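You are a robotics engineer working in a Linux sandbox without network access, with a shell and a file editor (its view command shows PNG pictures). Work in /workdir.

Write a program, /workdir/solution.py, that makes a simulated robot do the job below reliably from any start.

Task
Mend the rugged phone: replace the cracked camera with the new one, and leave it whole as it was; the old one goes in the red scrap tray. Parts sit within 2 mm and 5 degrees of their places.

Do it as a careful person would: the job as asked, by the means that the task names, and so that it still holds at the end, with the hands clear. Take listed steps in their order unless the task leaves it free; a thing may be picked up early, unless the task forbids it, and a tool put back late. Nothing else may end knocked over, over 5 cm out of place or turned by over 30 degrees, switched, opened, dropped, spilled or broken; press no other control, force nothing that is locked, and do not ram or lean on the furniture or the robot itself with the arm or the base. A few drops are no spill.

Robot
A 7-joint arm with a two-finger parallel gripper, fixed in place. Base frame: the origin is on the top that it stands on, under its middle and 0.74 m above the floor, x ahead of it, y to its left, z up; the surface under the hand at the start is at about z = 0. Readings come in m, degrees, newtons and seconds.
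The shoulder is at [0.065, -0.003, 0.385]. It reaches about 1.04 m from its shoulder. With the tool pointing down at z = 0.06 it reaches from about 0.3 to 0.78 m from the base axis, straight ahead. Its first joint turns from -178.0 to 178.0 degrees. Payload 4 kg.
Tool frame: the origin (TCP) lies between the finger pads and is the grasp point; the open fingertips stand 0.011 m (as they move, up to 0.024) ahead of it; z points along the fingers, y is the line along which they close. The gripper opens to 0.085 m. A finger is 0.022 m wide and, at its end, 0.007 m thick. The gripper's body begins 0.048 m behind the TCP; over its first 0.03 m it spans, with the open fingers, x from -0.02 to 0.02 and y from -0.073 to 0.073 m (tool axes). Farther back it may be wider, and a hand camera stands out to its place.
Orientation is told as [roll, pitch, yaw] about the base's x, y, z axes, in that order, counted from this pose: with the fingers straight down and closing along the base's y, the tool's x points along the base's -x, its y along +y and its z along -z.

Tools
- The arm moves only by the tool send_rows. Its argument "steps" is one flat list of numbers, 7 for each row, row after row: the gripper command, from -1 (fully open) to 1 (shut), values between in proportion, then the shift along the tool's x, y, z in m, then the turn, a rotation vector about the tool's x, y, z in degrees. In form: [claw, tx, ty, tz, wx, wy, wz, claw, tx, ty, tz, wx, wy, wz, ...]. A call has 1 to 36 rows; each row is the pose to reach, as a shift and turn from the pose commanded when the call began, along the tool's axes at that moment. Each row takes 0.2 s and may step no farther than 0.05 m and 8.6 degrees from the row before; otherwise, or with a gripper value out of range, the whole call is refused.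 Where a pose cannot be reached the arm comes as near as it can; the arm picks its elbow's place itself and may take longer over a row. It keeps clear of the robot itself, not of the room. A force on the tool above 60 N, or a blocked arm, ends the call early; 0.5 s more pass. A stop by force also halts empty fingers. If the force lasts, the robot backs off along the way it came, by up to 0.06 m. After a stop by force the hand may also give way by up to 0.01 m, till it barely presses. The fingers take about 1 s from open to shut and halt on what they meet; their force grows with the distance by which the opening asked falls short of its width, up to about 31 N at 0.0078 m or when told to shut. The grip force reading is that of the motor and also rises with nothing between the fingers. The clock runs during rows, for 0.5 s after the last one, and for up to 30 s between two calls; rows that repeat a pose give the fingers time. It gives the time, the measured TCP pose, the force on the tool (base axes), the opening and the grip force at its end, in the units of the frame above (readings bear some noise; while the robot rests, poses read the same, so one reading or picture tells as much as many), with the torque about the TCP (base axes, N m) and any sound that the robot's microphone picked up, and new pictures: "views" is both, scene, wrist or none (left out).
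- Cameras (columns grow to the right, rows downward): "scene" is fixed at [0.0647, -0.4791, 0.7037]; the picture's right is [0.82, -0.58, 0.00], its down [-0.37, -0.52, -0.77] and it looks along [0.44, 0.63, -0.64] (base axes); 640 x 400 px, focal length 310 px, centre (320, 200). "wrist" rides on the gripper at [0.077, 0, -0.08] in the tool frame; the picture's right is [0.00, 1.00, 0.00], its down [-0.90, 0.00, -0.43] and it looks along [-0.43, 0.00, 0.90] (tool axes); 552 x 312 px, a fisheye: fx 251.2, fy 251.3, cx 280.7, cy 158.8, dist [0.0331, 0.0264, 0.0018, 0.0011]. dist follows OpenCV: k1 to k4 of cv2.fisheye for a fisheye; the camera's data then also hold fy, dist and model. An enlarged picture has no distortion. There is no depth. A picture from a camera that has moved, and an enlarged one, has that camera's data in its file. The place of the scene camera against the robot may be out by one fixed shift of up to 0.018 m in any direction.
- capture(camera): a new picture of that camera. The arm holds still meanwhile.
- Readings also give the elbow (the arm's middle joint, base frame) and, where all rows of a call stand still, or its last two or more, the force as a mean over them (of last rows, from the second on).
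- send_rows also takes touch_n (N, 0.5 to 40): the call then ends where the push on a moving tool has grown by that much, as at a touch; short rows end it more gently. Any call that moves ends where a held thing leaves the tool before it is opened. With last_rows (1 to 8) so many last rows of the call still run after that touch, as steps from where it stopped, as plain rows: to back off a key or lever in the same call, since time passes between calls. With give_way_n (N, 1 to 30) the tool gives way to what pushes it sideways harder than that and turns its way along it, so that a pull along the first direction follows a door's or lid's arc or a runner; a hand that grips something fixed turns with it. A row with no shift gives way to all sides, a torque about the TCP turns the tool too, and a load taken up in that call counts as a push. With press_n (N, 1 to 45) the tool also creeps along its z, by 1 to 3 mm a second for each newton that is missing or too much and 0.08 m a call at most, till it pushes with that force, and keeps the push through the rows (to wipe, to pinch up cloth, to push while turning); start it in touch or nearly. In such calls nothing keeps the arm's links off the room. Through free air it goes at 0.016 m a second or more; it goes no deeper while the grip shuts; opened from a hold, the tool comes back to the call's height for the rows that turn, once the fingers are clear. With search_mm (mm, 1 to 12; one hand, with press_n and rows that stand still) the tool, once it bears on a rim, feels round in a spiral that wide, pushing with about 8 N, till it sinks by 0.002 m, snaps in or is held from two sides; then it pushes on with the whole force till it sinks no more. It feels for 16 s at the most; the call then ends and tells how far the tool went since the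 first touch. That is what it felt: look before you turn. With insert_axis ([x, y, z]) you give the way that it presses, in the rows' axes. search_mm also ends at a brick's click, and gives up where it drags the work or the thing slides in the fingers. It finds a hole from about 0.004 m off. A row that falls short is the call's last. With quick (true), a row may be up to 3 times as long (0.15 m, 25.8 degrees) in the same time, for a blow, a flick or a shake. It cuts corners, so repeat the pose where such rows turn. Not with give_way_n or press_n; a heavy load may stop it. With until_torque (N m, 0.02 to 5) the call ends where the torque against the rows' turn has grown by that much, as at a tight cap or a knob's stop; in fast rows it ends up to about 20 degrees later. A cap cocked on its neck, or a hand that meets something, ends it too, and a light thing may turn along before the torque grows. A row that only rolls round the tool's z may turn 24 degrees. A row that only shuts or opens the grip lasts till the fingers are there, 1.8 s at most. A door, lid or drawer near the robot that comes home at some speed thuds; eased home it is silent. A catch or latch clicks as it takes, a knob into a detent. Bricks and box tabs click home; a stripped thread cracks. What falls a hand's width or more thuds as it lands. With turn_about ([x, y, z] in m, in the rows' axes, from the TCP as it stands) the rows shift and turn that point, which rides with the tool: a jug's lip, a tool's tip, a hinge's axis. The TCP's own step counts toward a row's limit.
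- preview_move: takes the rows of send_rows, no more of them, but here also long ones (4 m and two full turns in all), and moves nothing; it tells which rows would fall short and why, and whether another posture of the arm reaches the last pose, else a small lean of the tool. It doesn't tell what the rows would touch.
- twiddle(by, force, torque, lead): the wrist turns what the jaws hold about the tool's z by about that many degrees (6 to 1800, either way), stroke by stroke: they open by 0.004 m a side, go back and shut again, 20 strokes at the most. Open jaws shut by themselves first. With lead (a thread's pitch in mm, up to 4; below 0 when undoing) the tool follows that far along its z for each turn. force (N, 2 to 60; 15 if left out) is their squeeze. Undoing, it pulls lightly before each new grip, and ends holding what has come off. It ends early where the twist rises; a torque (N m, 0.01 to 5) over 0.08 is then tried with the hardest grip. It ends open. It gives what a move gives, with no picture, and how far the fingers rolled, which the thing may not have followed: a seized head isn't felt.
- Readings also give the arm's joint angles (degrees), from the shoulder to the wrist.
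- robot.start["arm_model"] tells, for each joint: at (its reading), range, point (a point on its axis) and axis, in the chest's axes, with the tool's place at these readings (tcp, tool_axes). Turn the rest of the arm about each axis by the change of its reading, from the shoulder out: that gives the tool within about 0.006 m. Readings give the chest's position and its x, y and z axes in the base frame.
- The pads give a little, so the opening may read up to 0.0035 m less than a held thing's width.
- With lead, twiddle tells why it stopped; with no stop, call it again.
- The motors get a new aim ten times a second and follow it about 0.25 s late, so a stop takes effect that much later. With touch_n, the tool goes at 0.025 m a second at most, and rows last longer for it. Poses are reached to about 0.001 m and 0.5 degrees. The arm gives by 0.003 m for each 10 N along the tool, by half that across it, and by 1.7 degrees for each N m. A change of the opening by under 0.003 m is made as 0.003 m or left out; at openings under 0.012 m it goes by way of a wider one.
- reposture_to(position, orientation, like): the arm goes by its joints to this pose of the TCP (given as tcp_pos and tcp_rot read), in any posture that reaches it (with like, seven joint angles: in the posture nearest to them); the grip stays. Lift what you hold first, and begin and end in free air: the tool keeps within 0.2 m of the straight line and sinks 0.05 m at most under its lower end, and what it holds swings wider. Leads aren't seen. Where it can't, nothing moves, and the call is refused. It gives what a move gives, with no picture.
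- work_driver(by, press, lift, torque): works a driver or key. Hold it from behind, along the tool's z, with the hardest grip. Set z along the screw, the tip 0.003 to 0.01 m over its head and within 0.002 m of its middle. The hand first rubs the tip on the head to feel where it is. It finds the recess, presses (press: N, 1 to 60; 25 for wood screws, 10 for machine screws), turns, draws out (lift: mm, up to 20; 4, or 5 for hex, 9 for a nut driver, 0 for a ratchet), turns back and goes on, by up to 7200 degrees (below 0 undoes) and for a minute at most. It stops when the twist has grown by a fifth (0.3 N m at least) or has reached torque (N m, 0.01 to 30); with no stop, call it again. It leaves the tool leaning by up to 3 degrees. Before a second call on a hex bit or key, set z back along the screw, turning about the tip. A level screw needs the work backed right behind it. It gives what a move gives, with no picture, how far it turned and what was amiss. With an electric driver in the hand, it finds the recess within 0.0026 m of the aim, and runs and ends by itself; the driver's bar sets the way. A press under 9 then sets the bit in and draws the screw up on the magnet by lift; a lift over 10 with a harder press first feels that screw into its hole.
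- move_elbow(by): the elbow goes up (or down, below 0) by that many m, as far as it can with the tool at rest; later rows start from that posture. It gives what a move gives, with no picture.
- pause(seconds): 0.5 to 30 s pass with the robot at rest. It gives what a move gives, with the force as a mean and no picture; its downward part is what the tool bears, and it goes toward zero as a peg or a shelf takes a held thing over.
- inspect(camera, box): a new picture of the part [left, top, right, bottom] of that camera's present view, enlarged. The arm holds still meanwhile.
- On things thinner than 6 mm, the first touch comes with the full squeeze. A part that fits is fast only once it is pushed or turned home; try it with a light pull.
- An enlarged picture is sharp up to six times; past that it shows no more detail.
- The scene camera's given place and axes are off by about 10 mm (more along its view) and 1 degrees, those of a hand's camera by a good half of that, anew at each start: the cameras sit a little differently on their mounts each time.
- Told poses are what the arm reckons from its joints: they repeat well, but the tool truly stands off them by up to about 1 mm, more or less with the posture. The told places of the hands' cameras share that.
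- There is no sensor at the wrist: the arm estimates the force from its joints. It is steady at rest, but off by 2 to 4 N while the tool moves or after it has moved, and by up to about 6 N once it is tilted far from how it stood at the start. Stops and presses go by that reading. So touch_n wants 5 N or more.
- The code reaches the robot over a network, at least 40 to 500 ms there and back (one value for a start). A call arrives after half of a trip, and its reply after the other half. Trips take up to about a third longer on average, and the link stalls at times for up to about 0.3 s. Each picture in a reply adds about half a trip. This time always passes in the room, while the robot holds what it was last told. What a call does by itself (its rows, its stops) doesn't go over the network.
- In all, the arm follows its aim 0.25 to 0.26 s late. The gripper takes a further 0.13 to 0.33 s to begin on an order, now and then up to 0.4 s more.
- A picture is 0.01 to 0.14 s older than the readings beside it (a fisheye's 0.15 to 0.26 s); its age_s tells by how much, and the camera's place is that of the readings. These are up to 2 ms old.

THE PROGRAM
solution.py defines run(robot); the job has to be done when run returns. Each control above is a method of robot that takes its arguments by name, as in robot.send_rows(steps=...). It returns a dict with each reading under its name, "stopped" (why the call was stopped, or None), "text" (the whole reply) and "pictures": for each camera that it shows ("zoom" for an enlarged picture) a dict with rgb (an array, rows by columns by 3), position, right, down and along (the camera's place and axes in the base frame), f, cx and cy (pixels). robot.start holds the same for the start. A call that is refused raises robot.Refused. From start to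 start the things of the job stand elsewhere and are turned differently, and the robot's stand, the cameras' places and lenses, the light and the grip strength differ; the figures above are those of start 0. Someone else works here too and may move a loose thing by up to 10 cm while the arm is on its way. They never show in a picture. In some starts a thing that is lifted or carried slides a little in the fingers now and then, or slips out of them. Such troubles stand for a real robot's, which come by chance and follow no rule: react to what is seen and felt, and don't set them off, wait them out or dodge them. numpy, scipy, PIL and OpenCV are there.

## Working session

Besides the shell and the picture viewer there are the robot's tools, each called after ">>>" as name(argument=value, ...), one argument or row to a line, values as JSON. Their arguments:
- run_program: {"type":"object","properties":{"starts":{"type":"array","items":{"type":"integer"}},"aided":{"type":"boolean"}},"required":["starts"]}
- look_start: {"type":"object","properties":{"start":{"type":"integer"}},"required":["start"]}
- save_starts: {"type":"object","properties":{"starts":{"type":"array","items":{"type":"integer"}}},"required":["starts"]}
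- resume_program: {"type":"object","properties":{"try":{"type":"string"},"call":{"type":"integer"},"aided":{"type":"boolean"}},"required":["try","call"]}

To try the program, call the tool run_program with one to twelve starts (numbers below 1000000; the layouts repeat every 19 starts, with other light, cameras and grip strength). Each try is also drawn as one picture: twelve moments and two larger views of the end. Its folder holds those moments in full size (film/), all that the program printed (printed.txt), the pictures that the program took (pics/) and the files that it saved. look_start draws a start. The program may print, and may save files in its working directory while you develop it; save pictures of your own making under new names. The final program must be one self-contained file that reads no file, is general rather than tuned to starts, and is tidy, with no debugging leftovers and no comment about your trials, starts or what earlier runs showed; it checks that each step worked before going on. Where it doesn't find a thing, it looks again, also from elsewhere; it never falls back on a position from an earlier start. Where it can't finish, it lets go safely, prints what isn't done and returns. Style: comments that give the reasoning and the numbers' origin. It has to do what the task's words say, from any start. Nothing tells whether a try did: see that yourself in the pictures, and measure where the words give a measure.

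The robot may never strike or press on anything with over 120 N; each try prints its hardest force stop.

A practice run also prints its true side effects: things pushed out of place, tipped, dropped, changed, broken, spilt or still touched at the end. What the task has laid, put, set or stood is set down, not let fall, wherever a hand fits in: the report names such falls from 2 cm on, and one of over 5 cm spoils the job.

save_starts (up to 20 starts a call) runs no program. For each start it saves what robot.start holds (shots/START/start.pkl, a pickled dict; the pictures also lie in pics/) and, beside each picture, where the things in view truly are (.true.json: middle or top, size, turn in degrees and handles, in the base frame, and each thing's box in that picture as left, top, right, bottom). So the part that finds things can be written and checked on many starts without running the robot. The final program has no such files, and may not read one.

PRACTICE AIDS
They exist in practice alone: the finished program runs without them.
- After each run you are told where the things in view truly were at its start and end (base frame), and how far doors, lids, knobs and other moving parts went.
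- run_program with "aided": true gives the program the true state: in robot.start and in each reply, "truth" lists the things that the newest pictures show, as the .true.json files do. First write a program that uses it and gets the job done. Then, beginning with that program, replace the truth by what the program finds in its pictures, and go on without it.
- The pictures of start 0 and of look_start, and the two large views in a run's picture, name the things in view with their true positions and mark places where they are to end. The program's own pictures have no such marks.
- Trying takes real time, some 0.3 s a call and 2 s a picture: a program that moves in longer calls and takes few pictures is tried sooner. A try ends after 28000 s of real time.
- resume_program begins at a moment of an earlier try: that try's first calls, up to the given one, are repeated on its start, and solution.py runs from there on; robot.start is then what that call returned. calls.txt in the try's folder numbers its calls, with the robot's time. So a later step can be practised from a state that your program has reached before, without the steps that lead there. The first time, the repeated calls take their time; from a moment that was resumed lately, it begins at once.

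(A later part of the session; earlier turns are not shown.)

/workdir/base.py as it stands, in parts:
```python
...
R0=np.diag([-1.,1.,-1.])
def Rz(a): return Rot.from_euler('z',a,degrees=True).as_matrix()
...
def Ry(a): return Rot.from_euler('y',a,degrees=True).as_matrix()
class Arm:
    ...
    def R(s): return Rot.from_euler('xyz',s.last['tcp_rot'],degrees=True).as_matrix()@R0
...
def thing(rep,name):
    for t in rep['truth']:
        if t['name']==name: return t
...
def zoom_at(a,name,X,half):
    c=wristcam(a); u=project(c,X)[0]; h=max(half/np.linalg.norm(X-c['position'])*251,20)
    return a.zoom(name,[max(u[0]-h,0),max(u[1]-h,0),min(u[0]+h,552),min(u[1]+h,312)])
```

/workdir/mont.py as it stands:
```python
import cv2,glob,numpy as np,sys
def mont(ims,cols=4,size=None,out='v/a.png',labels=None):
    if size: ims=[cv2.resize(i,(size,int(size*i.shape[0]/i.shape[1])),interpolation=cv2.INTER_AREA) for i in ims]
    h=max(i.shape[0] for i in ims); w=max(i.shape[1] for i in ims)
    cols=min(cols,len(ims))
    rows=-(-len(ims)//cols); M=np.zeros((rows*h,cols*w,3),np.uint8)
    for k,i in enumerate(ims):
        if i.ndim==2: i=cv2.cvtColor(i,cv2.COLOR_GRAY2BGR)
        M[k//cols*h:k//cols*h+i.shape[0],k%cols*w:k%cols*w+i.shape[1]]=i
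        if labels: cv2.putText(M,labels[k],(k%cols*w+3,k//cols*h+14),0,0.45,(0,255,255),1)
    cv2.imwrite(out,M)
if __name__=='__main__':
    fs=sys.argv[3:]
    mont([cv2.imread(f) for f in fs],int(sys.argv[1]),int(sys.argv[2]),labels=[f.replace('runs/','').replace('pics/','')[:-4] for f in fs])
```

View /workdir/v/a.png

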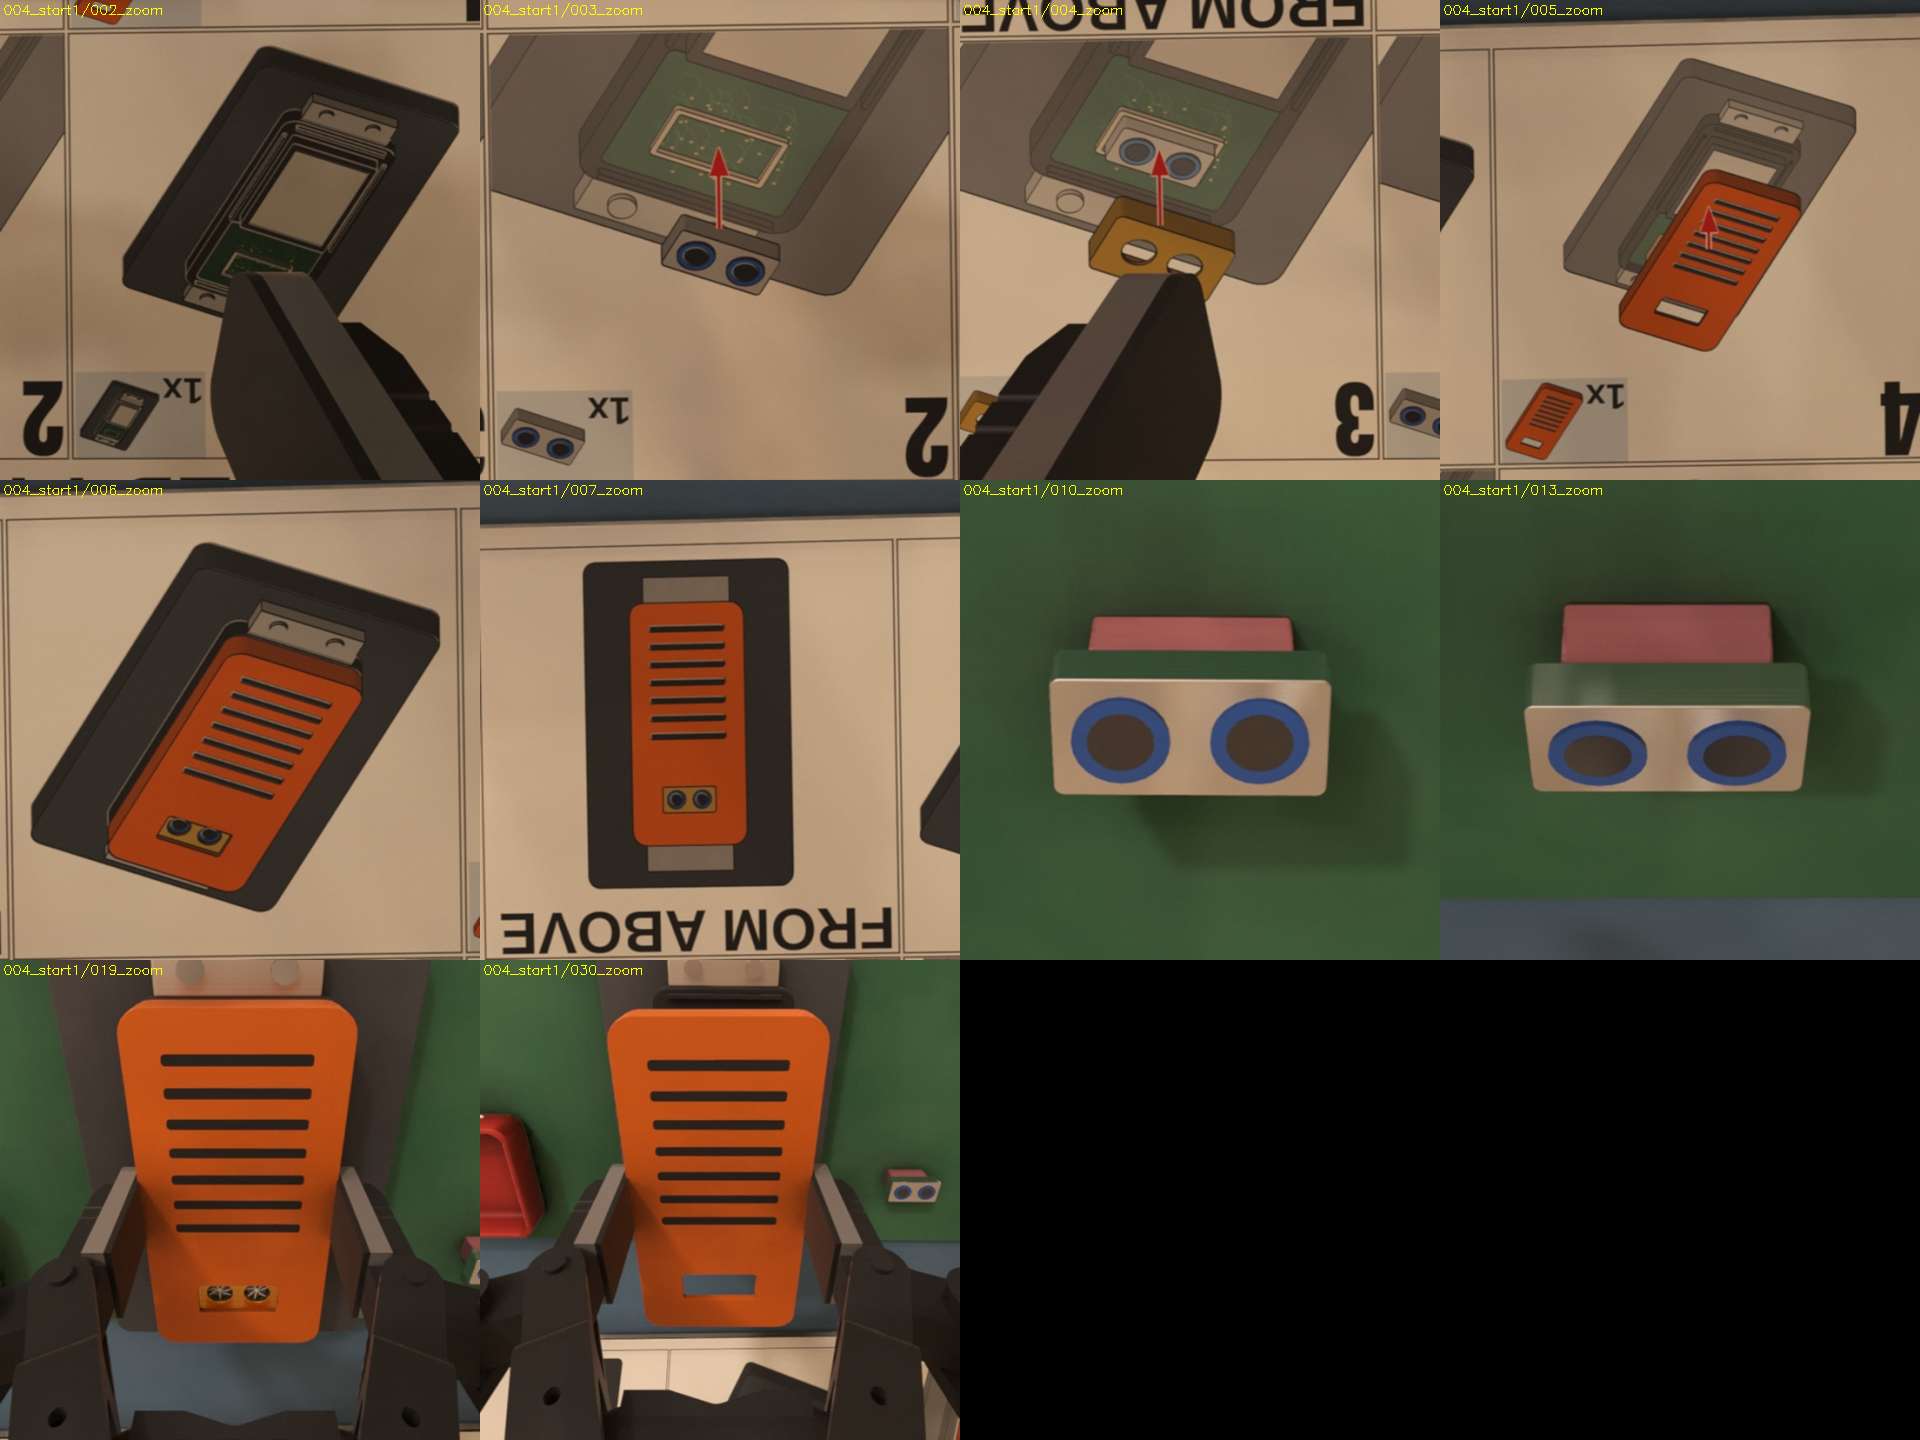

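```bash
cd /workdir; cat >> base.py <<'EOF'
class Arm2(Arm):
    def __init__(s,robot):
        super().__init__(robot); s.cp=s.p; s.cR=s.R; s.B=np.eye(3); s.c=np.zeros(3); s.k=0
    def show(s,tag=''):
        l=s.last; f=lambda v,n=1:np.round(v,n).tolist()
        extra={k:v for k,v in l.items() if k not in ('t','tcp_pos','tcp_rot','ft_force','ft_torque','grip_width','gripper_force','stopped','text','pictures','truth','elbow','chest position','chest axes','arm_model','joint angles') and not k.startswith('joints allow')}
        print(tag,l['t'],'p',f(s.B.T@(s.p-s.c)*1e3),'e',f(s.B.T@(s.p-s.cp)*1e3),'er',f(s.B.T@Rot.from_matrix(s.R@s.cR.T).as_rotvec(degrees=True)),'F',f(s.B.T@l['ft_force']),'w',l['grip_width'],l['gripper_force'],l['stopped'] or '',extra or '')
    def go(s,p=None,R=None,claw=None,step=0.04,ang=8,hold=0,tag='',**kw):
        if R is None: R=s.cR
        if p is None: p=s.cp
        if claw is not None: s.claw=claw
        d=s.cR.T@(np.array(p)-s.cp); w=Rot.from_matrix(s.cR.T@R).as_rotvec(degrees=True)
        n=int(max(1,np.ceil(np.linalg.norm(d)/step),np.ceil(np.linalg.norm(w)/ang)))
        n=min(n,36-hold)
        rows=[]
        for i in list(range(1,n+1))+[n]*hold: rows+=[s.claw,*(d*i/n),*(w*i/n)]
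        s.last=s.r.send_rows(steps=[float(x) for x in rows],**kw)
        s.cp=np.array(p); s.cR=R
        s.show(tag)
        if s.last['stopped'] or 'press_n' in kw: s.cp=s.p; s.cR=s.R
        return s.last
def W(w): return 1-2*w/0.085
EOF
cat base.py > solution.py; cat >> solution.py <<'EOF'
def run(robot):
    a=Arm2(robot)
    ph=thing(robot.start,'clamped phone'); c=np.array(ph['centre']); yaw=ph['yaw']+90
    B=Rz(yaw); a.B=B; a.c=c*[1,1,0]
    def P(x,y,z): return np.array([c[0],c[1],0])+B@np.array([x,y,z])
    a.go(P(0.0,0,0.07),B@R0,claw=-0.75)
    for i in range(3): a.go(tag='still')
    a.last=robot.pause(seconds=2); a.show('pause')
    a.go(P(0.0,0,0.0485),step=0.01); a.go(tag='still')
    a.go(claw=1,hold=1)
    a.go(P(0,0,0.056),step=0.001,tag='pull')
    a.go(P(0,0,0.07))
    a.go(P(0,0.175,0.07),step=0.02)
    a.go(P(0,0.175,0.035),step=0.02)
    a.go(P(0,0.175,0.02),step=0.001,touch_n=6,tag='down')
    a.go(tag='still');a.go(tag='still')
    a.go(claw=W(0.07),hold=1)
    a.go(P(0,0.175,0.08),claw=-1)
    a.go(P(0.03,0,0.08),views='wrist'); a.go(tag='still')
    zoom_at(a,'in',P(0,0,0.03),0.07)
    a.go(P(0.06,0,0.055)); a.go(tag='still')
    zoom_at(a,'in2',P(0.038,0,0.03),0.035)
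    a.go(P(0.11,0,0.055)); a.go(tag='still')
    zoom_at(a,'in3',P(0.038,0,0.03),0.035)
    a.go(P(0.05,0,0.06),B@Ry(-30)@R0)
    zoom_at(a,'in4',P(0.038,0,0.03),0.035)
    a.go(P(0.038,0.0,0.06),B@Rz(70)@Ry(-25)@R0)
    zoom_at(a,'in5',P(0.038,0,0.03),0.04)
    a.go(P(-0.05,0.1,0.07),B@R0)
    a.go(P(-0.05,-0.13,0.07),B@R0)
    for w in [0.085,0.058,0.034,0.013,0]:
        a.go(P(-0.05,-0.13,0.036),B@R0,claw=W(w),hold=4)
        a.go(P(-0.05,-0.13,0.01),step=0.001,touch_n=6,tag='touch')
        a.go(tag='still')
    a.go(P(-0.05,-0.13,0.07),B@R0)
    a.go(P(0.038,0,0.07),B@R0,claw=W(0.042))
    a.go(tag='still')
EOF
```

```text
(no output)
```

>>> run_program(
  starts=[1],
  aided=true,
)

```text
start 1: the program ran to its end; ended at 63 s after 50 calls; force stops 0; side effects: none; picture: runs/005_start1/film.png
truly, at the start (base frame, m): clamped phone middle [0.613, 0.258, 0.019], turned -132.0 degrees; new camera middle [0.717, 0.305, 0.017], turned -132.0 degrees; camera guard middle [0.641, 0.232, 0.031], turned -132.0 degrees; rugged cover middle [0.613, 0.258, 0.032], turned -132.0 degrees; scrap top [0.542, 0.12, 0.009], turned -132.0 degrees; red scrap tray middle [0.542, 0.12, 0.015], turned -132.0 degrees; long battery middle [0.448, 0.019, 0.016], turned -135.0 degrees; new screen middle [0.343, 0.018, 0.016], turned -135.0 degrees; parts board middle [0.382, -0.047, 0.007], turned -135.0 degrees; red silicone pad middle [0.447, -0.086, 0.017], turned -135.0 degrees; green job board middle [0.613, 0.258, 0.007], turned -132.0 degrees; blue silicone pad middle [0.279, -0.046, 0.016], turned -135.0 degrees; open handset middle [0.383, -0.15, 0.017], turned -135.0 degrees
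truly, at the end (base frame, m): clamped phone middle [0.466, 0.259, 0.018], turned 171.0 degrees; new camera middle [0.719, 0.307, 0.017], turned -132.0 degrees; camera guard middle [0.459, 0.222, 0.033], turned -179.0 degrees; rugged cover middle [0.702, 0.362, 0.017], turned -136.0 degrees; cracked camera middle [0.46, 0.222, 0.03], turned 171.0 degrees; scrap top [0.541, 0.124, 0.009], turned -132.0 degrees; green job board middle [0.612, 0.262, 0.007], turned -133.0 degrees; red scrap tray middle [0.541, 0.124, 0.015], turned -132.0 degrees; leaflet middle [0.849, 0.086, 0.133], turned -131.0 degrees; long battery middle [0.448, 0.019, 0.016], turned -135.0 degrees; new screen middle [0.343, 0.018, 0.016], turned -135.0 degrees; red silicone pad middle [0.447, -0.086, 0.017], turned -135.0 degrees; parts board middle [0.382, -0.047, 0.007], turned -135.0 degrees
16.01]}
touch 51.0 p [-45.6, -138.1, 43.5] e [4.4, -8.1, 33.5] er [-0.3, -0.1, 0.3] F [0.1, -1.4, 4.5] w 0.0344 2.4 stopped in row 4: the force on the tool changed by as much as was asked; the commanded pose now lies on the row's line, as far along as the tool got {'stopped in row 4': "the force on the tool changed by as much as was asked; the commanded pose now lies on the row's line, as far along as the tool got"}
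still 51.8 p [-45.6, -138.1, 43.5] e [0.0, 0.0, 0.0] er [-0.1, -0.0, -0.0] F [-0.1, -1.3, 4.5] w 0.0344 2.4  {'mean force': [-0.96, -0.92, 4.55]}
 53.3 p [-43.7, -138.9, 42.6] e [6.3, -8.9, 6.6] er [-0.4, -0.3, 0.2] F [6.3, -19.0, 23.4] w 0.0291 30.5  {'mean force': [-7.85, -16.28, 21.57]}
touch 54.6 p [-41.2, -144.1, 43.9] e [8.8, -14.1, 33.9] er [-1.0, -0.5, -0.0] F [1.8, -2.8, 5.0] w 0.0136 4.5 stopped in row 4: the force on the tool changed by as much as was asked; the commanded pose now lies on the row's line, as far along as the tool got {'stopped in row 4': "the force on the tool changed by as much as was asked; the commanded pose now lies on the row's line, as far along as the tool got"}
still 55.4 p [-41.3, -144.1, 44.1] e [-0.1, 0.0, 0.2] er [0.1, -0.0, -0.1] F [2.4, -2.8, 4.0] w 0.0136 4.3  {'mean force': [-0.16, -3.62, 4.15]}
 57.3 p [-40.6, -143.4, 43.4] e [9.4, -13.4, 7.4] er [-1.2, -0.4, -0.3] F [9.1, -28.2, 26.1] w 0.0112 28.0  {'mean force': [-12.04, -27.48, 24.95]}
touch 58.9 p [-39.5, -146.5, 44.1] e [10.5, -16.5, 34.1] er [-1.5, -0.6, -0.5] F [2.0, -2.7, 4.4] w 0.0015 3.9 stopped in row 5: the force on the tool changed by as much as was asked; the commanded pose now lies on the row's line, as far along as the tool got {'stopped in row 5': "the force on the tool changed by as much as was asked; the commanded pose now lies on the row's line, as far along as the tool got"}
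still 59.6 p [-39.6, -144.6, 44.1] e [-0.0, 1.8, 0.0] er [0.3, 0.1, -0.3] F [2.0, -0.5, 3.2] w 0.0 24.0  {'mean force': [1.09, -1.81, 3.51]}
 60.5 p [-51.9, -127.1, 68.8] e [-1.9, 2.9, -1.2] er [0.3, 0.2, 0.1] F [0.7, 0.4, 0.9] w 0.0 27.1 stopped in row 1: the held thing left the tool; the commanded pose is now the measured one {'stopped in row 1': 'the held thing left the tool; the commanded pose is now the measured one'}
 61.9 p [38.9, -0.5, 69.4] e [0.9, -0.5, -0.6] er [-0.1, 0.2, 0.1] F [0.8, -0.1, 0.0] w 0.0425 0.0  
still 62.7 p [38.0, 0.4, 69.8] e [-0.0, 0.4, -0.2] er [0.2, 0.1, 0.1] F [0.4, -0.0, 0.3] w 0.0425 0.0  {'mean force': [0.38, -0.32, 0.28]}
```

```bash
cd /workdir; d=$(ls -d runs/* | tail -1); python3 mont.py 3 552 $d/pics/*zoom.png; cut -c1-220 $d/printed.txt; tail -1 $d/calls.txt
```

```text
 2.4 p [-0.1, 0.4, 69.4] e [-0.1, 0.4, -0.6] er [-0.1, -0.1, -0.0] F [0.6, 0.1, 0.1] w 0.0744 0.0  
still 3.1 p [0.0, 0.4, 69.9] e [0.0, 0.4, -0.1] er [0.0, -0.1, 0.1] F [0.8, -0.2, -0.2] w 0.0744 0.0  {'mean force': [0.53, -0.54, -0.27]}
still 3.9 p [0.0, 0.4, 69.9] e [0.0, 0.4, -0.1] er [0.0, -0.1, 0.1] F [0.7, -0.0, -0.2] w 0.0744 0.1  {'mean force': [0.53, -0.58, -0.26]}
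still 4.7 p [0.0, 0.4, 69.8] e [0.0, 0.4, -0.2] er [0.0, -0.1, 0.1] F [0.7, -0.2, -0.2] w 0.0744 0.0  {'mean force': [0.52, -0.57, -0.28]}
pause 7.3 p [0.0, 0.4, 69.9] e [0.0, 0.4, -0.1] er [0.0, -0.1, 0.1] F [0.7, -0.0, -0.3] w 0.0744 0.1  {'mean force': [0.53, -0.57, -0.29]}
 8.4 p [0.3, -0.3, 48.4] e [0.3, -0.3, -0.1] er [-0.1, -0.1, 0.1] F [0.4, 0.9, -0.9] w 0.0744 0.0  
still 9.2 p [0.3, -0.1, 48.7] e [0.3, -0.1, 0.2] er [0.0, -0.1, 0.1] F [0.2, 0.6, -0.8] w 0.0744 0.0  {'mean force': [0.47, 0.33, -0.81]}
 11.3 p [0.3, -0.1, 48.9] e [0.3, -0.1, 0.4] er [0.0, -0.1, 0.0] F [0.0, 0.7, -0.6] w 0.058 33.1  {'mean force': [0.45, 0.47, -0.63]}
pull 13.5 p [0.1, -0.4, 56.0] e [0.1, -0.4, 0.0] er [0.0, -0.1, 0.0] F [0.1, -0.3, -0.6] w 0.058 33.6  {'heard': 'pop'}
 14.4 p [0.5, -0.5, 70.3] e [0.5, -0.5, 0.3] er [0.0, -0.1, 0.0] F [0.9, 1.2, -0.4] w 0.058 33.7  
 16.8 p [-1.6, 134.9, 69.9] e [-1.6, -40.1, -0.1] er [0.1, -0.2, 0.1] F [0.0, 0.6, 0.8] w 0.058 32.9  {'out of reach, approached as far as the arm can': 'row 8 (row 8: joint 4 at its end (1 is at the shoulder); short by 
 17.7 p [-0.4, 136.0, 43.0] e [-0.4, -39.0, 8.0] er [0.3, -0.9, -0.1] F [-1.5, -0.6, 8.8] w 0.058 33.8  
down 19.7 p [-0.4, 135.3, 39.1] e [-0.4, -39.7, 19.1] er [0.3, -0.3, 0.1] F [0.1, 1.1, 1.9] w 0.058 33.7 stopped in row 7: the force on the tool changed by as much as was asked; the commanded pose now lies on the row's l
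still 20.5 p [-0.7, 135.1, 39.1] e [-0.3, -0.1, 0.0] er [0.0, -0.1, 0.0] F [0.3, 0.8, 1.5] w 0.058 33.9  {'mean force': [0.88, 0.56, 1.57]}
still 21.3 p [-0.6, 135.2, 39.1] e [-0.2, -0.1, 0.0] er [0.0, -0.1, 0.0] F [0.3, 0.9, 1.3] w 0.058 33.8  {'mean force': [0.87, 0.51, 1.34]}
 22.7 p [-0.8, 135.1, 39.0] e [-0.4, -0.2, -0.1] er [0.0, -0.1, 0.0] F [0.9, 0.5, 0.6] w 0.0701 0.0  {'mean force': [0.98, 0.23, 0.97]}
 24.1 p [-1.3, 135.7, 40.0] e [-1.3, -39.3, -40.0] er [0.1, -0.1, 0.0] F [1.2, 0.8, 0.6] w 0.0853 0.1  {'out of reach, approached as far as the arm can': 'row 1 (row 1: joint 4 at its end (1 is at the shoulder); short by
 26.3 p [27.3, -32.3, 43.9] e [-2.7, -32.3, -36.1] er [1.1, 0.0, 0.3] F [-0.8, 11.4, 0.2] w 0.0856 0.9  {'heard': 'pop'}
still 27.1 p [27.6, -32.6, 43.7] e [-2.4, -32.6, -36.3] er [1.1, 0.1, 0.4] F [-0.7, 11.5, -0.1] w 0.0853 0.8  {'mean force': [7.27, 9.05, -0.07]}
 28.0 p [48.3, -27.0, 32.9] e [-11.7, -27.0, -22.1] er [2.9, 0.4, 1.5] F [-14.1, 3.9, 25.2] w 0.0865 3.0  
still 28.8 p [48.8, -27.3, 32.7] e [-11.2, -27.3, -22.3] er [3.2, 0.5, 1.6] F [-13.8, 3.4, 24.9] w 0.0868 3.9  {'mean force': [-7.97, 11.97, 24.89]}
 29.9 p [90.8, -25.9, 31.7] e [-19.2, -25.9, -23.3] er [3.1, 1.0, 2.5] F [-24.6, 1.4, 24.5] w 0.0856 0.1  
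still 30.7 p [91.3, -25.9, 31.8] e [-18.7, -25.9, -23.2] er [3.1, 0.8, 2.4] F [-24.0, 2.5, 24.0] w 0.0856 0.1  {'mean force': [-16.55, 17.96, 24.2]}
 32.1 p [60.7, -33.8, 38.4] e [10.7, -33.8, -21.6] er [3.3, -0.8, -1.7] F [11.7, 3.1, 21.9] w 0.0859 1.9  
 34.7 p [50.4, -33.4, 36.3] e [12.4, -33.4, -23.7] er [1.5, -0.1, -1.9] F [16.2, 11.4, 16.0] w 0.0831 0.0  
 38.3 p [-43.1, 53.2, 30.1] e [6.9, -46.8, -39.9] er [-0.6, -0.3, -0.0] F [3.8, -8.4, 1.7] w 0.0856 0.5  
 40.2 p [-49.0, -166.3, 32.2] e [1.0, -36.3, -37.8] er [0.9, -0.1, -0.7] F [4.7, 10.2, 1.0] w 0.0856 0.9  
 41.8 p [-47.6, -154.8, 22.0] e [2.4, -24.8, -14.0] er [4.9, -0.2, -0.5] F [0.6, 9.2, 44.0] w 0.0849 0.1  {'mean force': [6.71, 6.63, 44.24]}
touch 43.3 p [-46.9, -156.1, 23.0] e [3.1, -26.1, 13.0] er [5.4, -0.2, -0.9] F [0.7, -3.3, 1.7] w 0.0856 0.0 stopped in row 4: the force on the tool changed by as much as was asked; the commanded pose now lies on the row
still 44.1 p [-46.9, -156.1, 23.0] e [0.0, 0.0, 0.0] er [-0.2, 0.0, -0.0] F [0.9, -3.1, 2.1] w 0.0856 0.1  {'mean force': [-1.47, -2.9, 1.96]}
 45.7 p [-50.1, -130.9, 37.7] e [-0.1, -0.9, 1.7] er [-0.6, -0.0, 0.2] F [-0.8, -4.5, 8.9] w 0.0601 3.6  {'mean force': [-3.82, -2.76, 8.47]}
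touch 47.2 p [-50.1, -132.2, 39.2] e [-0.1, -2.2, 29.2] er [-0.6, 0.2, 0.1] F [-1.3, 0.2, 3.0] w 0.0589 0.7 stopped in row 4: the force on the tool changed by as much as was asked; the commanded pose now lies on the row'
still 48.0 p [-50.2, -132.1, 39.3] e [-0.1, 0.1, 0.1] er [0.0, 0.0, 0.0] F [-1.1, 0.2, 3.0] w 0.0589 0.8  {'mean force': [-0.76, 0.82, 3.04]}
 49.5 p [-46.2, -136.4, 41.5] e [3.8, -6.4, 5.5] er [-0.3, -0.2, 0.2] F [0.6, -13.3, 18.1] w 0.0391 19.2  {'mean force': [-7.52, -7.99, 16.01]}
touch 51.0 p [-45.6, -138.1, 43.5] e [4.4, -8.1, 33.5] er [-0.3, -0.1, 0.3] F [0.1, -1.4, 4.5] w 0.0344 2.4 stopped in row 4: the force on the tool changed by as much as was asked; the commanded pose now lies on the row'
still 51.8 p [-45.6, -138.1, 43.5] e [0.0, 0.0, 0.0] er [-0.1, -0.0, -0.0] F [-0.1, -1.3, 4.5] w 0.0344 2.4  {'mean force': [-0.96, -0.92, 4.55]}
 53.3 p [-43.7, -138.9, 42.6] e [6.3, -8.9, 6.6] er [-0.4, -0.3, 0.2] F [6.3, -19.0, 23.4] w 0.0291 30.5  {'mean force': [-7.85, -16.28, 21.57]}
touch 54.6 p [-41.2, -144.1, 43.9] e [8.8, -14.1, 33.9] er [-1.0, -0.5, -0.0] F [1.8, -2.8, 5.0] w 0.0136 4.5 stopped in row 4: the force on the tool changed by as much as was asked; the commanded pose now lies on the ro
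still 55.4 p [-41.3, -144.1, 44.1] e [-0.1, 0.0, 0.2] er [0.1, -0.0, -0.1] F [2.4, -2.8, 4.0] w 0.0136 4.3  {'mean force': [-0.16, -3.62, 4.15]}
 57.3 p [-40.6, -143.4, 43.4] e [9.4, -13.4, 7.4] er [-1.2, -0.4, -0.3] F [9.1, -28.2, 26.1] w 0.0112 28.0  {'mean force': [-12.04, -27.48, 24.95]}
touch 58.9 p [-39.5, -146.5, 44.1] e [10.5, -16.5, 34.1] er [-1.5, -0.6, -0.5] F [2.0, -2.7, 4.4] w 0.0015 3.9 stopped in row 5: the force on the tool changed by as much as was asked; the commanded pose now lies on the r
still 59.6 p [-39.6, -144.6, 44.1] e [-0.0, 1.8, 0.0] er [0.3, 0.1, -0.3] F [2.0, -0.5, 3.2] w 0.0 24.0  {'mean force': [1.09, -1.81, 3.51]}
 60.5 p [-51.9, -127.1, 68.8] e [-1.9, 2.9, -1.2] er [0.3, 0.2, 0.1] F [0.7, 0.4, 0.9] w 0.0 27.1 stopped in row 1: the held thing left the tool; the commanded pose is now the measured one {'stopped in row 1': 'the held 
 61.9 p [38.9, -0.5, 69.4] e [0.9, -0.5, -0.6] er [-0.1, 0.2, 0.1] F [0.8, -0.1, 0.0] w 0.0425 0.0  
still 62.7 p [38.0, 0.4, 69.8] e [-0.0, 0.4, -0.2] er [0.2, 0.1, 0.1] F [0.4, -0.0, 0.3] w 0.0425 0.0  {'mean force': [0.38, -0.32, 0.28]}
50 62.7 s send_rows
```

View /workdir/v/a.png

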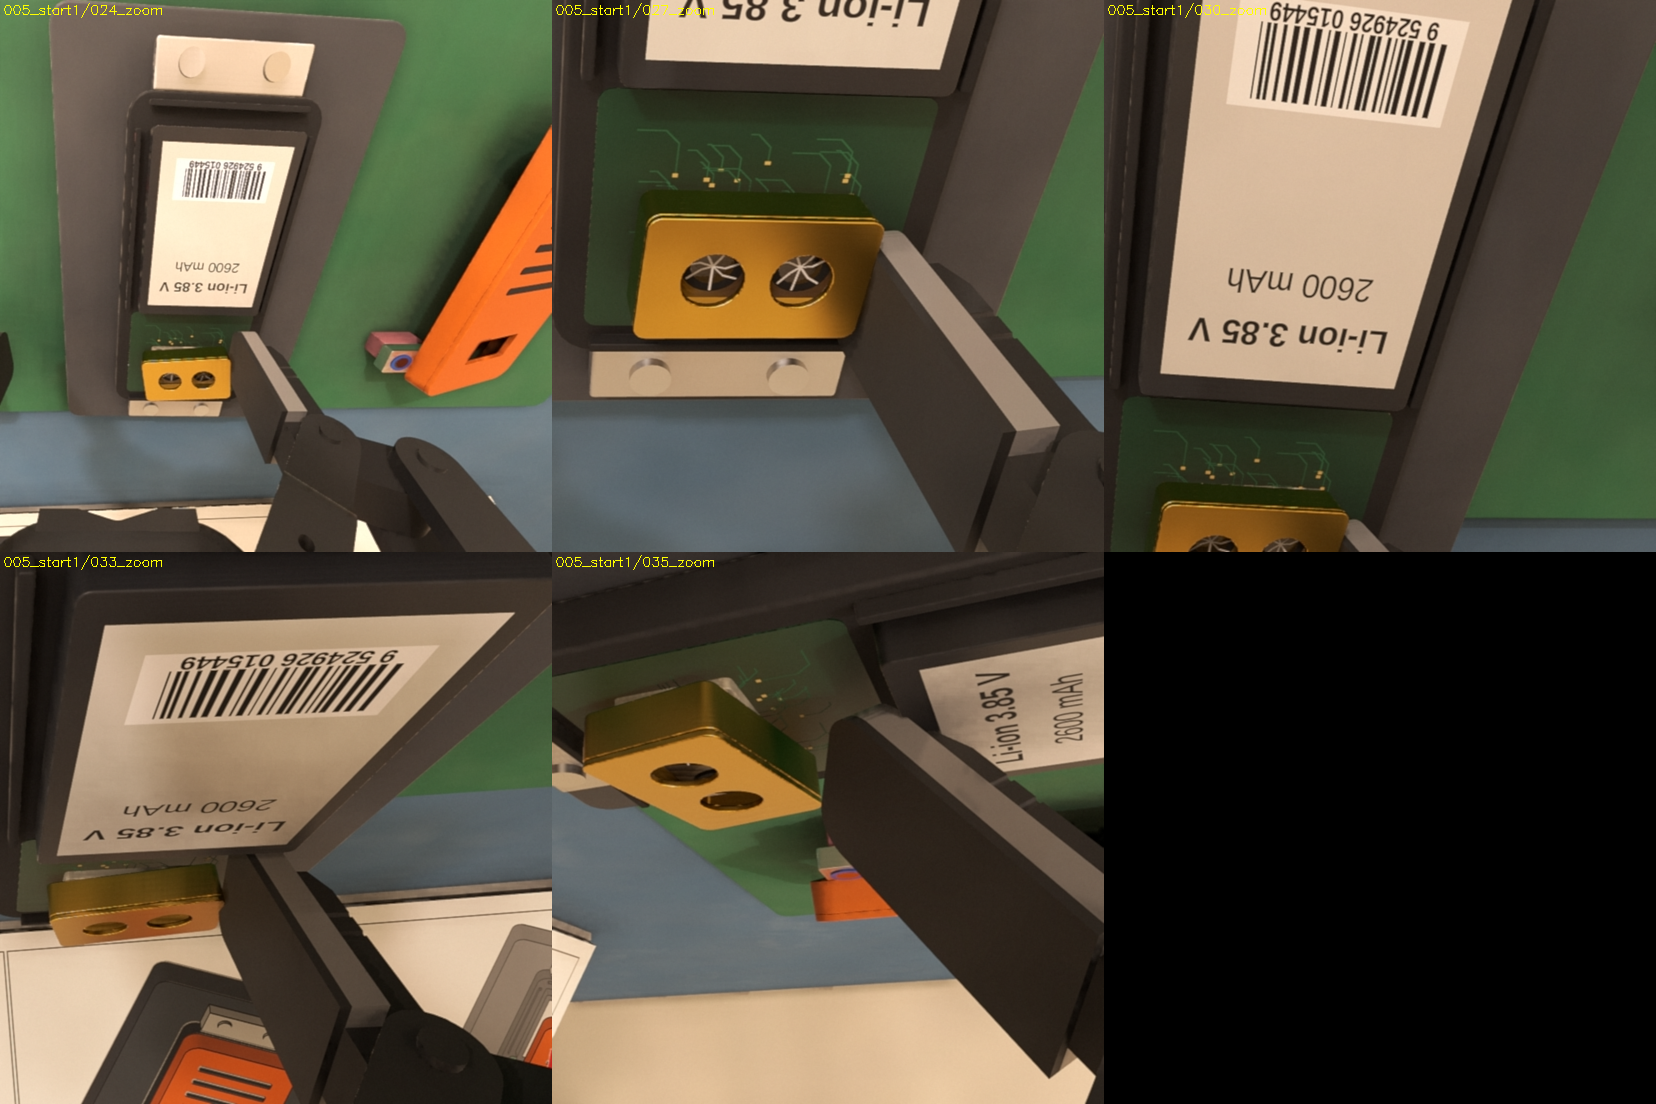

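```bash
cd /workdir; grep -m2 'out of reach' runs/005_start1/printed.txt; python3 - <<'EOF'
s=open('base.py').read()
s=s.replace("""        if s.last['stopped'] or 'press_n' in kw: s.cp=s.p; s.cR=s.R
""","""        if 'out of reach' in s.last['text']: raise RuntimeError('reach')
        if s.last['stopped'] or 'press_n' in kw:
            s.cp=s.p
""").replace("and not k.startswith('joints allow')","and not k.startswith(('joints allow','stopped in'))").replace("l['stopped'] or ''","(l['stopped'] or '')[:50]")
open('base.py','w').write(s)
EOF
cat base.py > solution.py; cat >> solution.py <<'EOF'
def run(robot):
    a=Arm2(robot)
    ph=thing(robot.start,'clamped phone'); c=np.array(ph['centre']); yaw=ph['yaw']+90
    B=Rz(yaw); a.B=B; a.c=c*[1,1,0]
    def P(x,y,z): return np.array([c[0],c[1],0])+B@np.array([x,y,z])
    a.go(P(0.0,0,0.07),B@R0,claw=-0.75)
    a.go(P(0.0,0,0.0485),step=0.01); a.go(tag='still')
    a.go(claw=1,hold=1)
    a.go(P(0,0,0.056),step=0.001,tag='pull')
    a.go(P(0,0,0.07))
    a.go(P(0,0.175,0.07),step=0.02)
    a.go(P(0,0.175,0.035),step=0.02)
    a.go(P(0,0.175,0.02),step=0.001,touch_n=6,tag='down')
    a.go(tag='still')
    a.go(claw=W(0.07),hold=1)
    a.go(P(0,0.175,0.08),claw=-1)
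    a.go(P(0.03,0,0.08),views='wrist',hold=2)
    zoom_at(a,'in',P(0,0,0.03),0.07)
    a.go(P(0.06,0,0.055),hold=2)
    zoom_at(a,'in2',P(0.038,0,0.03),0.035)
    a.go(P(0.11,0,0.055),hold=2)
    zoom_at(a,'in3',P(0.038,0,0.03),0.035)
    a.go(P(0.05,0,0.06),B@Ry(-30)@R0,hold=2)
    zoom_at(a,'in4',P(0.038,0,0.03),0.035)
    a.go(P(0.038,0.0,0.06),B@Rz(90)@Ry(-25)@R0,hold=2)
    zoom_at(a,'in5',P(0.038,0,0.03),0.04)
    a.go(P(0.0,0.0,0.06),hold=2)
    zoom_at(a,'in6',P(0.0,0,0.03),0.075)
    a.go(P(-0.05,-0.13,0.07),B@R0)
    for w in [0.085,0.058,0.034,0.013,0]:
        a.go(P(-0.05,-0.13,0.036),B@R0,claw=W(w),hold=4)
        a.go(P(-0.05,-0.13,0.01),step=0.001,touch_n=6,tag='touch')
    a.go(P(-0.05,-0.13,0.07),B@R0)
    a.go(P(0.038,0,0.07),B@R0,claw=W(0.042))
    a.go(tag='still')
EOF
```

```text
 16.8 p [-1.6, 134.9, 69.9] e [-1.6, -40.1, -0.1] er [0.1, -0.2, 0.1] F [0.0, 0.6, 0.8] w 0.058 32.9  {'out of reach, approached as far as the arm can': 'row 8 (row 8: joint 4 at its end (1 is at the shoulder); short by 0.021 m and 0.0 degrees)'}
 24.1 p [-1.3, 135.7, 40.0] e [-1.3, -39.3, -40.0] er [0.1, -0.1, 0.0] F [1.2, 0.8, 0.6] w 0.0853 0.1  {'out of reach, approached as far as the arm can': 'row 1 (row 1: joint 4 at its end (1 is at the shoulder); short by 0.027 m and 0.0 degrees)'}
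```

>>> run_program(
  starts=[8],
  aided=true,
)

```text
start 8: the program ran to its end; ended at 65 s after 38 calls; force stops 0; side effects: none; picture: runs/006_start8/film.png
truly, at the start (base frame, m): clamped phone middle [0.515, 0.258, 0.019], turned -141.0 degrees; new camera middle [0.625, 0.288, 0.017], turned -141.0 degrees; camera guard middle [0.539, 0.228, 0.031], turned -141.0 degrees; rugged cover middle [0.515, 0.258, 0.032], turned -141.0 degrees; scrap top [0.423, 0.133, 0.009], turned -141.0 degrees; green job board middle [0.515, 0.258, 0.007], turned -141.0 degrees; red scrap tray middle [0.423, 0.133, 0.015], turned -141.0 degrees; leaflet middle [0.751, 0.123, 0.133], turned -144.0 degrees; long battery middle [0.377, 0.019, 0.016], turned -135.0 degrees
truly, at the end (base frame, m): clamped phone middle [0.515, 0.258, 0.019], turned -141.0 degrees; new camera middle [0.625, 0.288, 0.017], turned -141.0 degrees; camera guard middle [0.539, 0.228, 0.031], turned -141.0 degrees; rugged cover middle [0.651, 0.368, 0.01], turned -141.0 degrees; cracked camera middle [0.539, 0.228, 0.03], turned -141.0 degrees; scrap top [0.423, 0.133, 0.009], turned -141.0 degrees; green job board middle [0.515, 0.258, 0.007], turned -141.0 degrees; red scrap tray middle [0.423, 0.133, 0.015], turned -141.0 degrees; leaflet middle [0.751, 0.123, 0.133], turned -144.0 degrees; long battery middle [0.377, 0.019, 0.016], turned -135.0 degrees; new screen middle [0.272, 0.018, 0.016], turned -135.0 degrees; red silicone pad middle [0.376, -0.086, 0.017], turned -135.0 degrees; parts board middle [0.311, -0.047, 0.007], turned -135.0 degrees; blue silicone pad middle [0.209, -0.046, 0.016], turned -135.0 degrees; open handset middle [0.313,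 -0.15, 0.017], turned -135.0 degrees
 25.8 p [109.7, -1.0, 54.6] e [-0.3, -1.0, -0.4] er [0.0, 0.0, 0.1] F [0.7, 0.5, -0.6] w 0.0851 0.1  {'mean force': [0.96, -0.14, -0.79]}
 27.9 p [49.9, -0.4, 59.7] e [-0.1, -0.4, -0.3] er [0.1, 0.1, -0.1] F [0.9, 0.4, 0.2] w 0.0851 0.1  {'mean force': [0.97, -0.67, -0.12]}
 31.5 p [37.9, -1.1, 60.2] e [-0.1, -1.1, 0.2] er [-0.1, -0.2, -0.2] F [0.6, 0.8, -0.5] w 0.0851 0.1  {'mean force': [1.09, -0.51, -0.73]}
 33.0 p [0.1, -0.6, 59.9] e [0.1, -0.6, -0.1] er [-0.1, 0.0, -0.1] F [0.5, 0.3, -0.7] w 0.0851 0.0  {'mean force': [0.27, 0.13, -0.77]}
 36.2 p [-49.9, -131.1, 69.9] e [0.1, -1.1, -0.1] er [0.2, -0.3, -0.3] F [0.8, 1.6, -2.5] w 0.0851 0.1  
 37.9 p [-50.6, -131.0, 35.6] e [-0.6, -1.0, -0.4] er [0.2, -0.3, -0.1] F [0.9, -0.8, -0.7] w 0.0851 0.1  {'mean force': [0.17, -1.04, -0.97]}
touch 43.2 p [-50.6, -130.7, 16.0] e [-0.6, -0.7, 6.0] er [0.1, -0.2, -0.1] F [1.0, -0.3, 1.5] w 0.0851 0.3 stopped in row 23: the force on the tool changed b 
 44.8 p [-49.6, -130.3, 35.4] e [0.4, -0.3, -0.6] er [0.1, -0.2, -0.1] F [1.8, 0.2, -2.8] w 0.0584 0.0  {'mean force': [1.14, -1.45, -2.54]}
touch 48.3 p [-49.9, -130.1, 24.2] e [0.1, -0.1, 14.2] er [-0.0, -0.2, -0.1] F [2.4, 0.1, 1.0] w 0.0584 0.2 stopped in row 14: the force on the tool changed b 
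 50.0 p [-49.9, -130.0, 36.0] e [0.1, 0.0, 0.0] er [-0.0, -0.2, -0.1] F [1.1, 0.8, -1.8] w 0.0345 0.0  {'mean force': [1.22, -0.47, -1.7]}
touch 52.5 p [-49.7, -130.2, 28.1] e [0.3, -0.2, 18.1] er [-0.0, -0.2, -0.1] F [0.8, 0.2, 1.3] w 0.0345 0.0 stopped in row 10: the force on the tool changed b 
 54.2 p [-50.4, -129.9, 35.9] e [-0.4, 0.1, -0.1] er [-0.0, -0.2, -0.1] F [2.1, 0.4, -2.3] w 0.0131 0.2  {'mean force': [1.54, -1.39, -2.13]}
touch 56.7 p [-50.0, -129.9, 29.2] e [0.0, 0.1, 19.2] er [-0.0, -0.2, -0.1] F [0.7, 1.0, 0.1] w 0.0131 0.0 stopped in row 9: the force on the tool changed by 
 58.3 p [-50.2, -130.2, 36.2] e [-0.2, -0.2, 0.2] er [-0.0, -0.2, -0.1] F [-0.0, 0.9, -1.6] w 0.0 21.9  {'mean force': [0.63, 0.53, -1.52]}
touch 61.1 p [-49.8, -130.2, 28.9] e [0.2, -0.2, 18.9] er [-0.0, -0.2, -0.1] F [0.8, 0.2, 0.3] w 0.0 19.6 stopped in row 10: the force on the tool changed b 
 62.1 p [-50.5, -129.9, 70.3] e [-0.5, 0.1, 0.3] er [0.1, -0.2, 0.0] F [0.8, 1.6, -3.2] w 0.0 22.5  
 63.7 p [37.7, 0.9, 69.7] e [-0.3, 0.9, -0.3] er [-0.1, -0.1, -0.0] F [0.6, 0.7, 0.5] w 0.0421 0.1  
still 64.6 p [37.6, 0.4, 69.6] e [-0.4, 0.4, -0.4] er [-0.1, -0.1, -0.0] F [0.6, 0.1, 0.7] w 0.0421 0.0  {'mean force': [0.43, -0.42, 0.71]}
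```

```bash
cd /workdir; d=$(ls -d runs/* | tail -1); python3 mont.py 3 552 $d/pics/*zoom.png; head -12 $d/printed.txt | cut -c1-220; tail -1 $d/calls.txt
```

```text
 2.2 p [0.5, -0.2, 69.2] e [0.5, -0.2, -0.8] er [0.1, -0.1, 0.0] F [0.8, 0.1, 0.2] w 0.0743 0.0  
 3.6 p [-0.0, 0.3, 48.4] e [-0.0, 0.3, -0.1] er [0.1, -0.1, 0.1] F [0.2, -0.2, 0.1] w 0.0743 0.0  
still 4.5 p [-0.3, -0.1, 48.8] e [-0.3, -0.1, 0.3] er [0.1, -0.1, 0.0] F [0.1, 0.3, 0.1] w 0.0743 0.0  {'mean force': [0.29, 0.17, 0.12]}
 6.6 p [-0.3, -0.2, 49.0] e [-0.3, -0.2, 0.5] er [-0.0, -0.1, -0.0] F [0.1, 0.9, 0.1] w 0.058 29.8  {'mean force': [0.41, 0.37, 0.25]}
pull 8.8 p [-0.4, -0.0, 55.8] e [-0.4, -0.0, -0.2] er [-0.0, -0.1, -0.0] F [0.8, 1.2, -1.7] w 0.058 29.6  {'heard': 'pop'}
 9.7 p [-0.0, 0.4, 70.6] e [-0.0, 0.4, 0.6] er [0.1, -0.1, 0.0] F [-0.0, 0.3, -0.7] w 0.058 29.4  
 12.1 p [0.5, 175.2, 69.3] e [0.5, 0.2, -0.7] er [-0.1, -0.1, -0.0] F [0.4, 0.6, -0.4] w 0.058 29.4  
 13.2 p [0.2, 174.9, 34.4] e [0.2, -0.1, -0.6] er [-0.0, -0.1, -0.0] F [0.3, -0.1, -0.9] w 0.058 29.7  
down 16.7 p [0.1, 175.8, 26.9] e [0.1, 0.8, 6.9] er [0.0, 0.0, 0.0] F [1.5, 0.2, -0.3] w 0.058 29.3 stopped in row 14: the force on the tool changed b 
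still 17.5 p [-0.3, 174.9, 26.8] e [-0.4, -1.0, -0.1] er [0.0, 0.0, 0.1] F [1.5, 0.3, -0.3] w 0.058 29.6  {'mean force': [1.2, -1.18, -0.27]}
 19.0 p [-0.3, 174.9, 26.8] e [-0.4, -1.0, -0.1] er [0.0, 0.0, 0.0] F [1.4, 0.5, -0.8] w 0.0699 0.0  {'mean force': [1.33, -0.77, -0.76]}
 20.5 p [-0.3, 174.4, 79.6] e [-0.3, -0.6, -0.4] er [0.0, 0.0, 0.0] F [0.3, -0.4, -1.5] w 0.0851 0.0  
38 64.6 s send_rows
```

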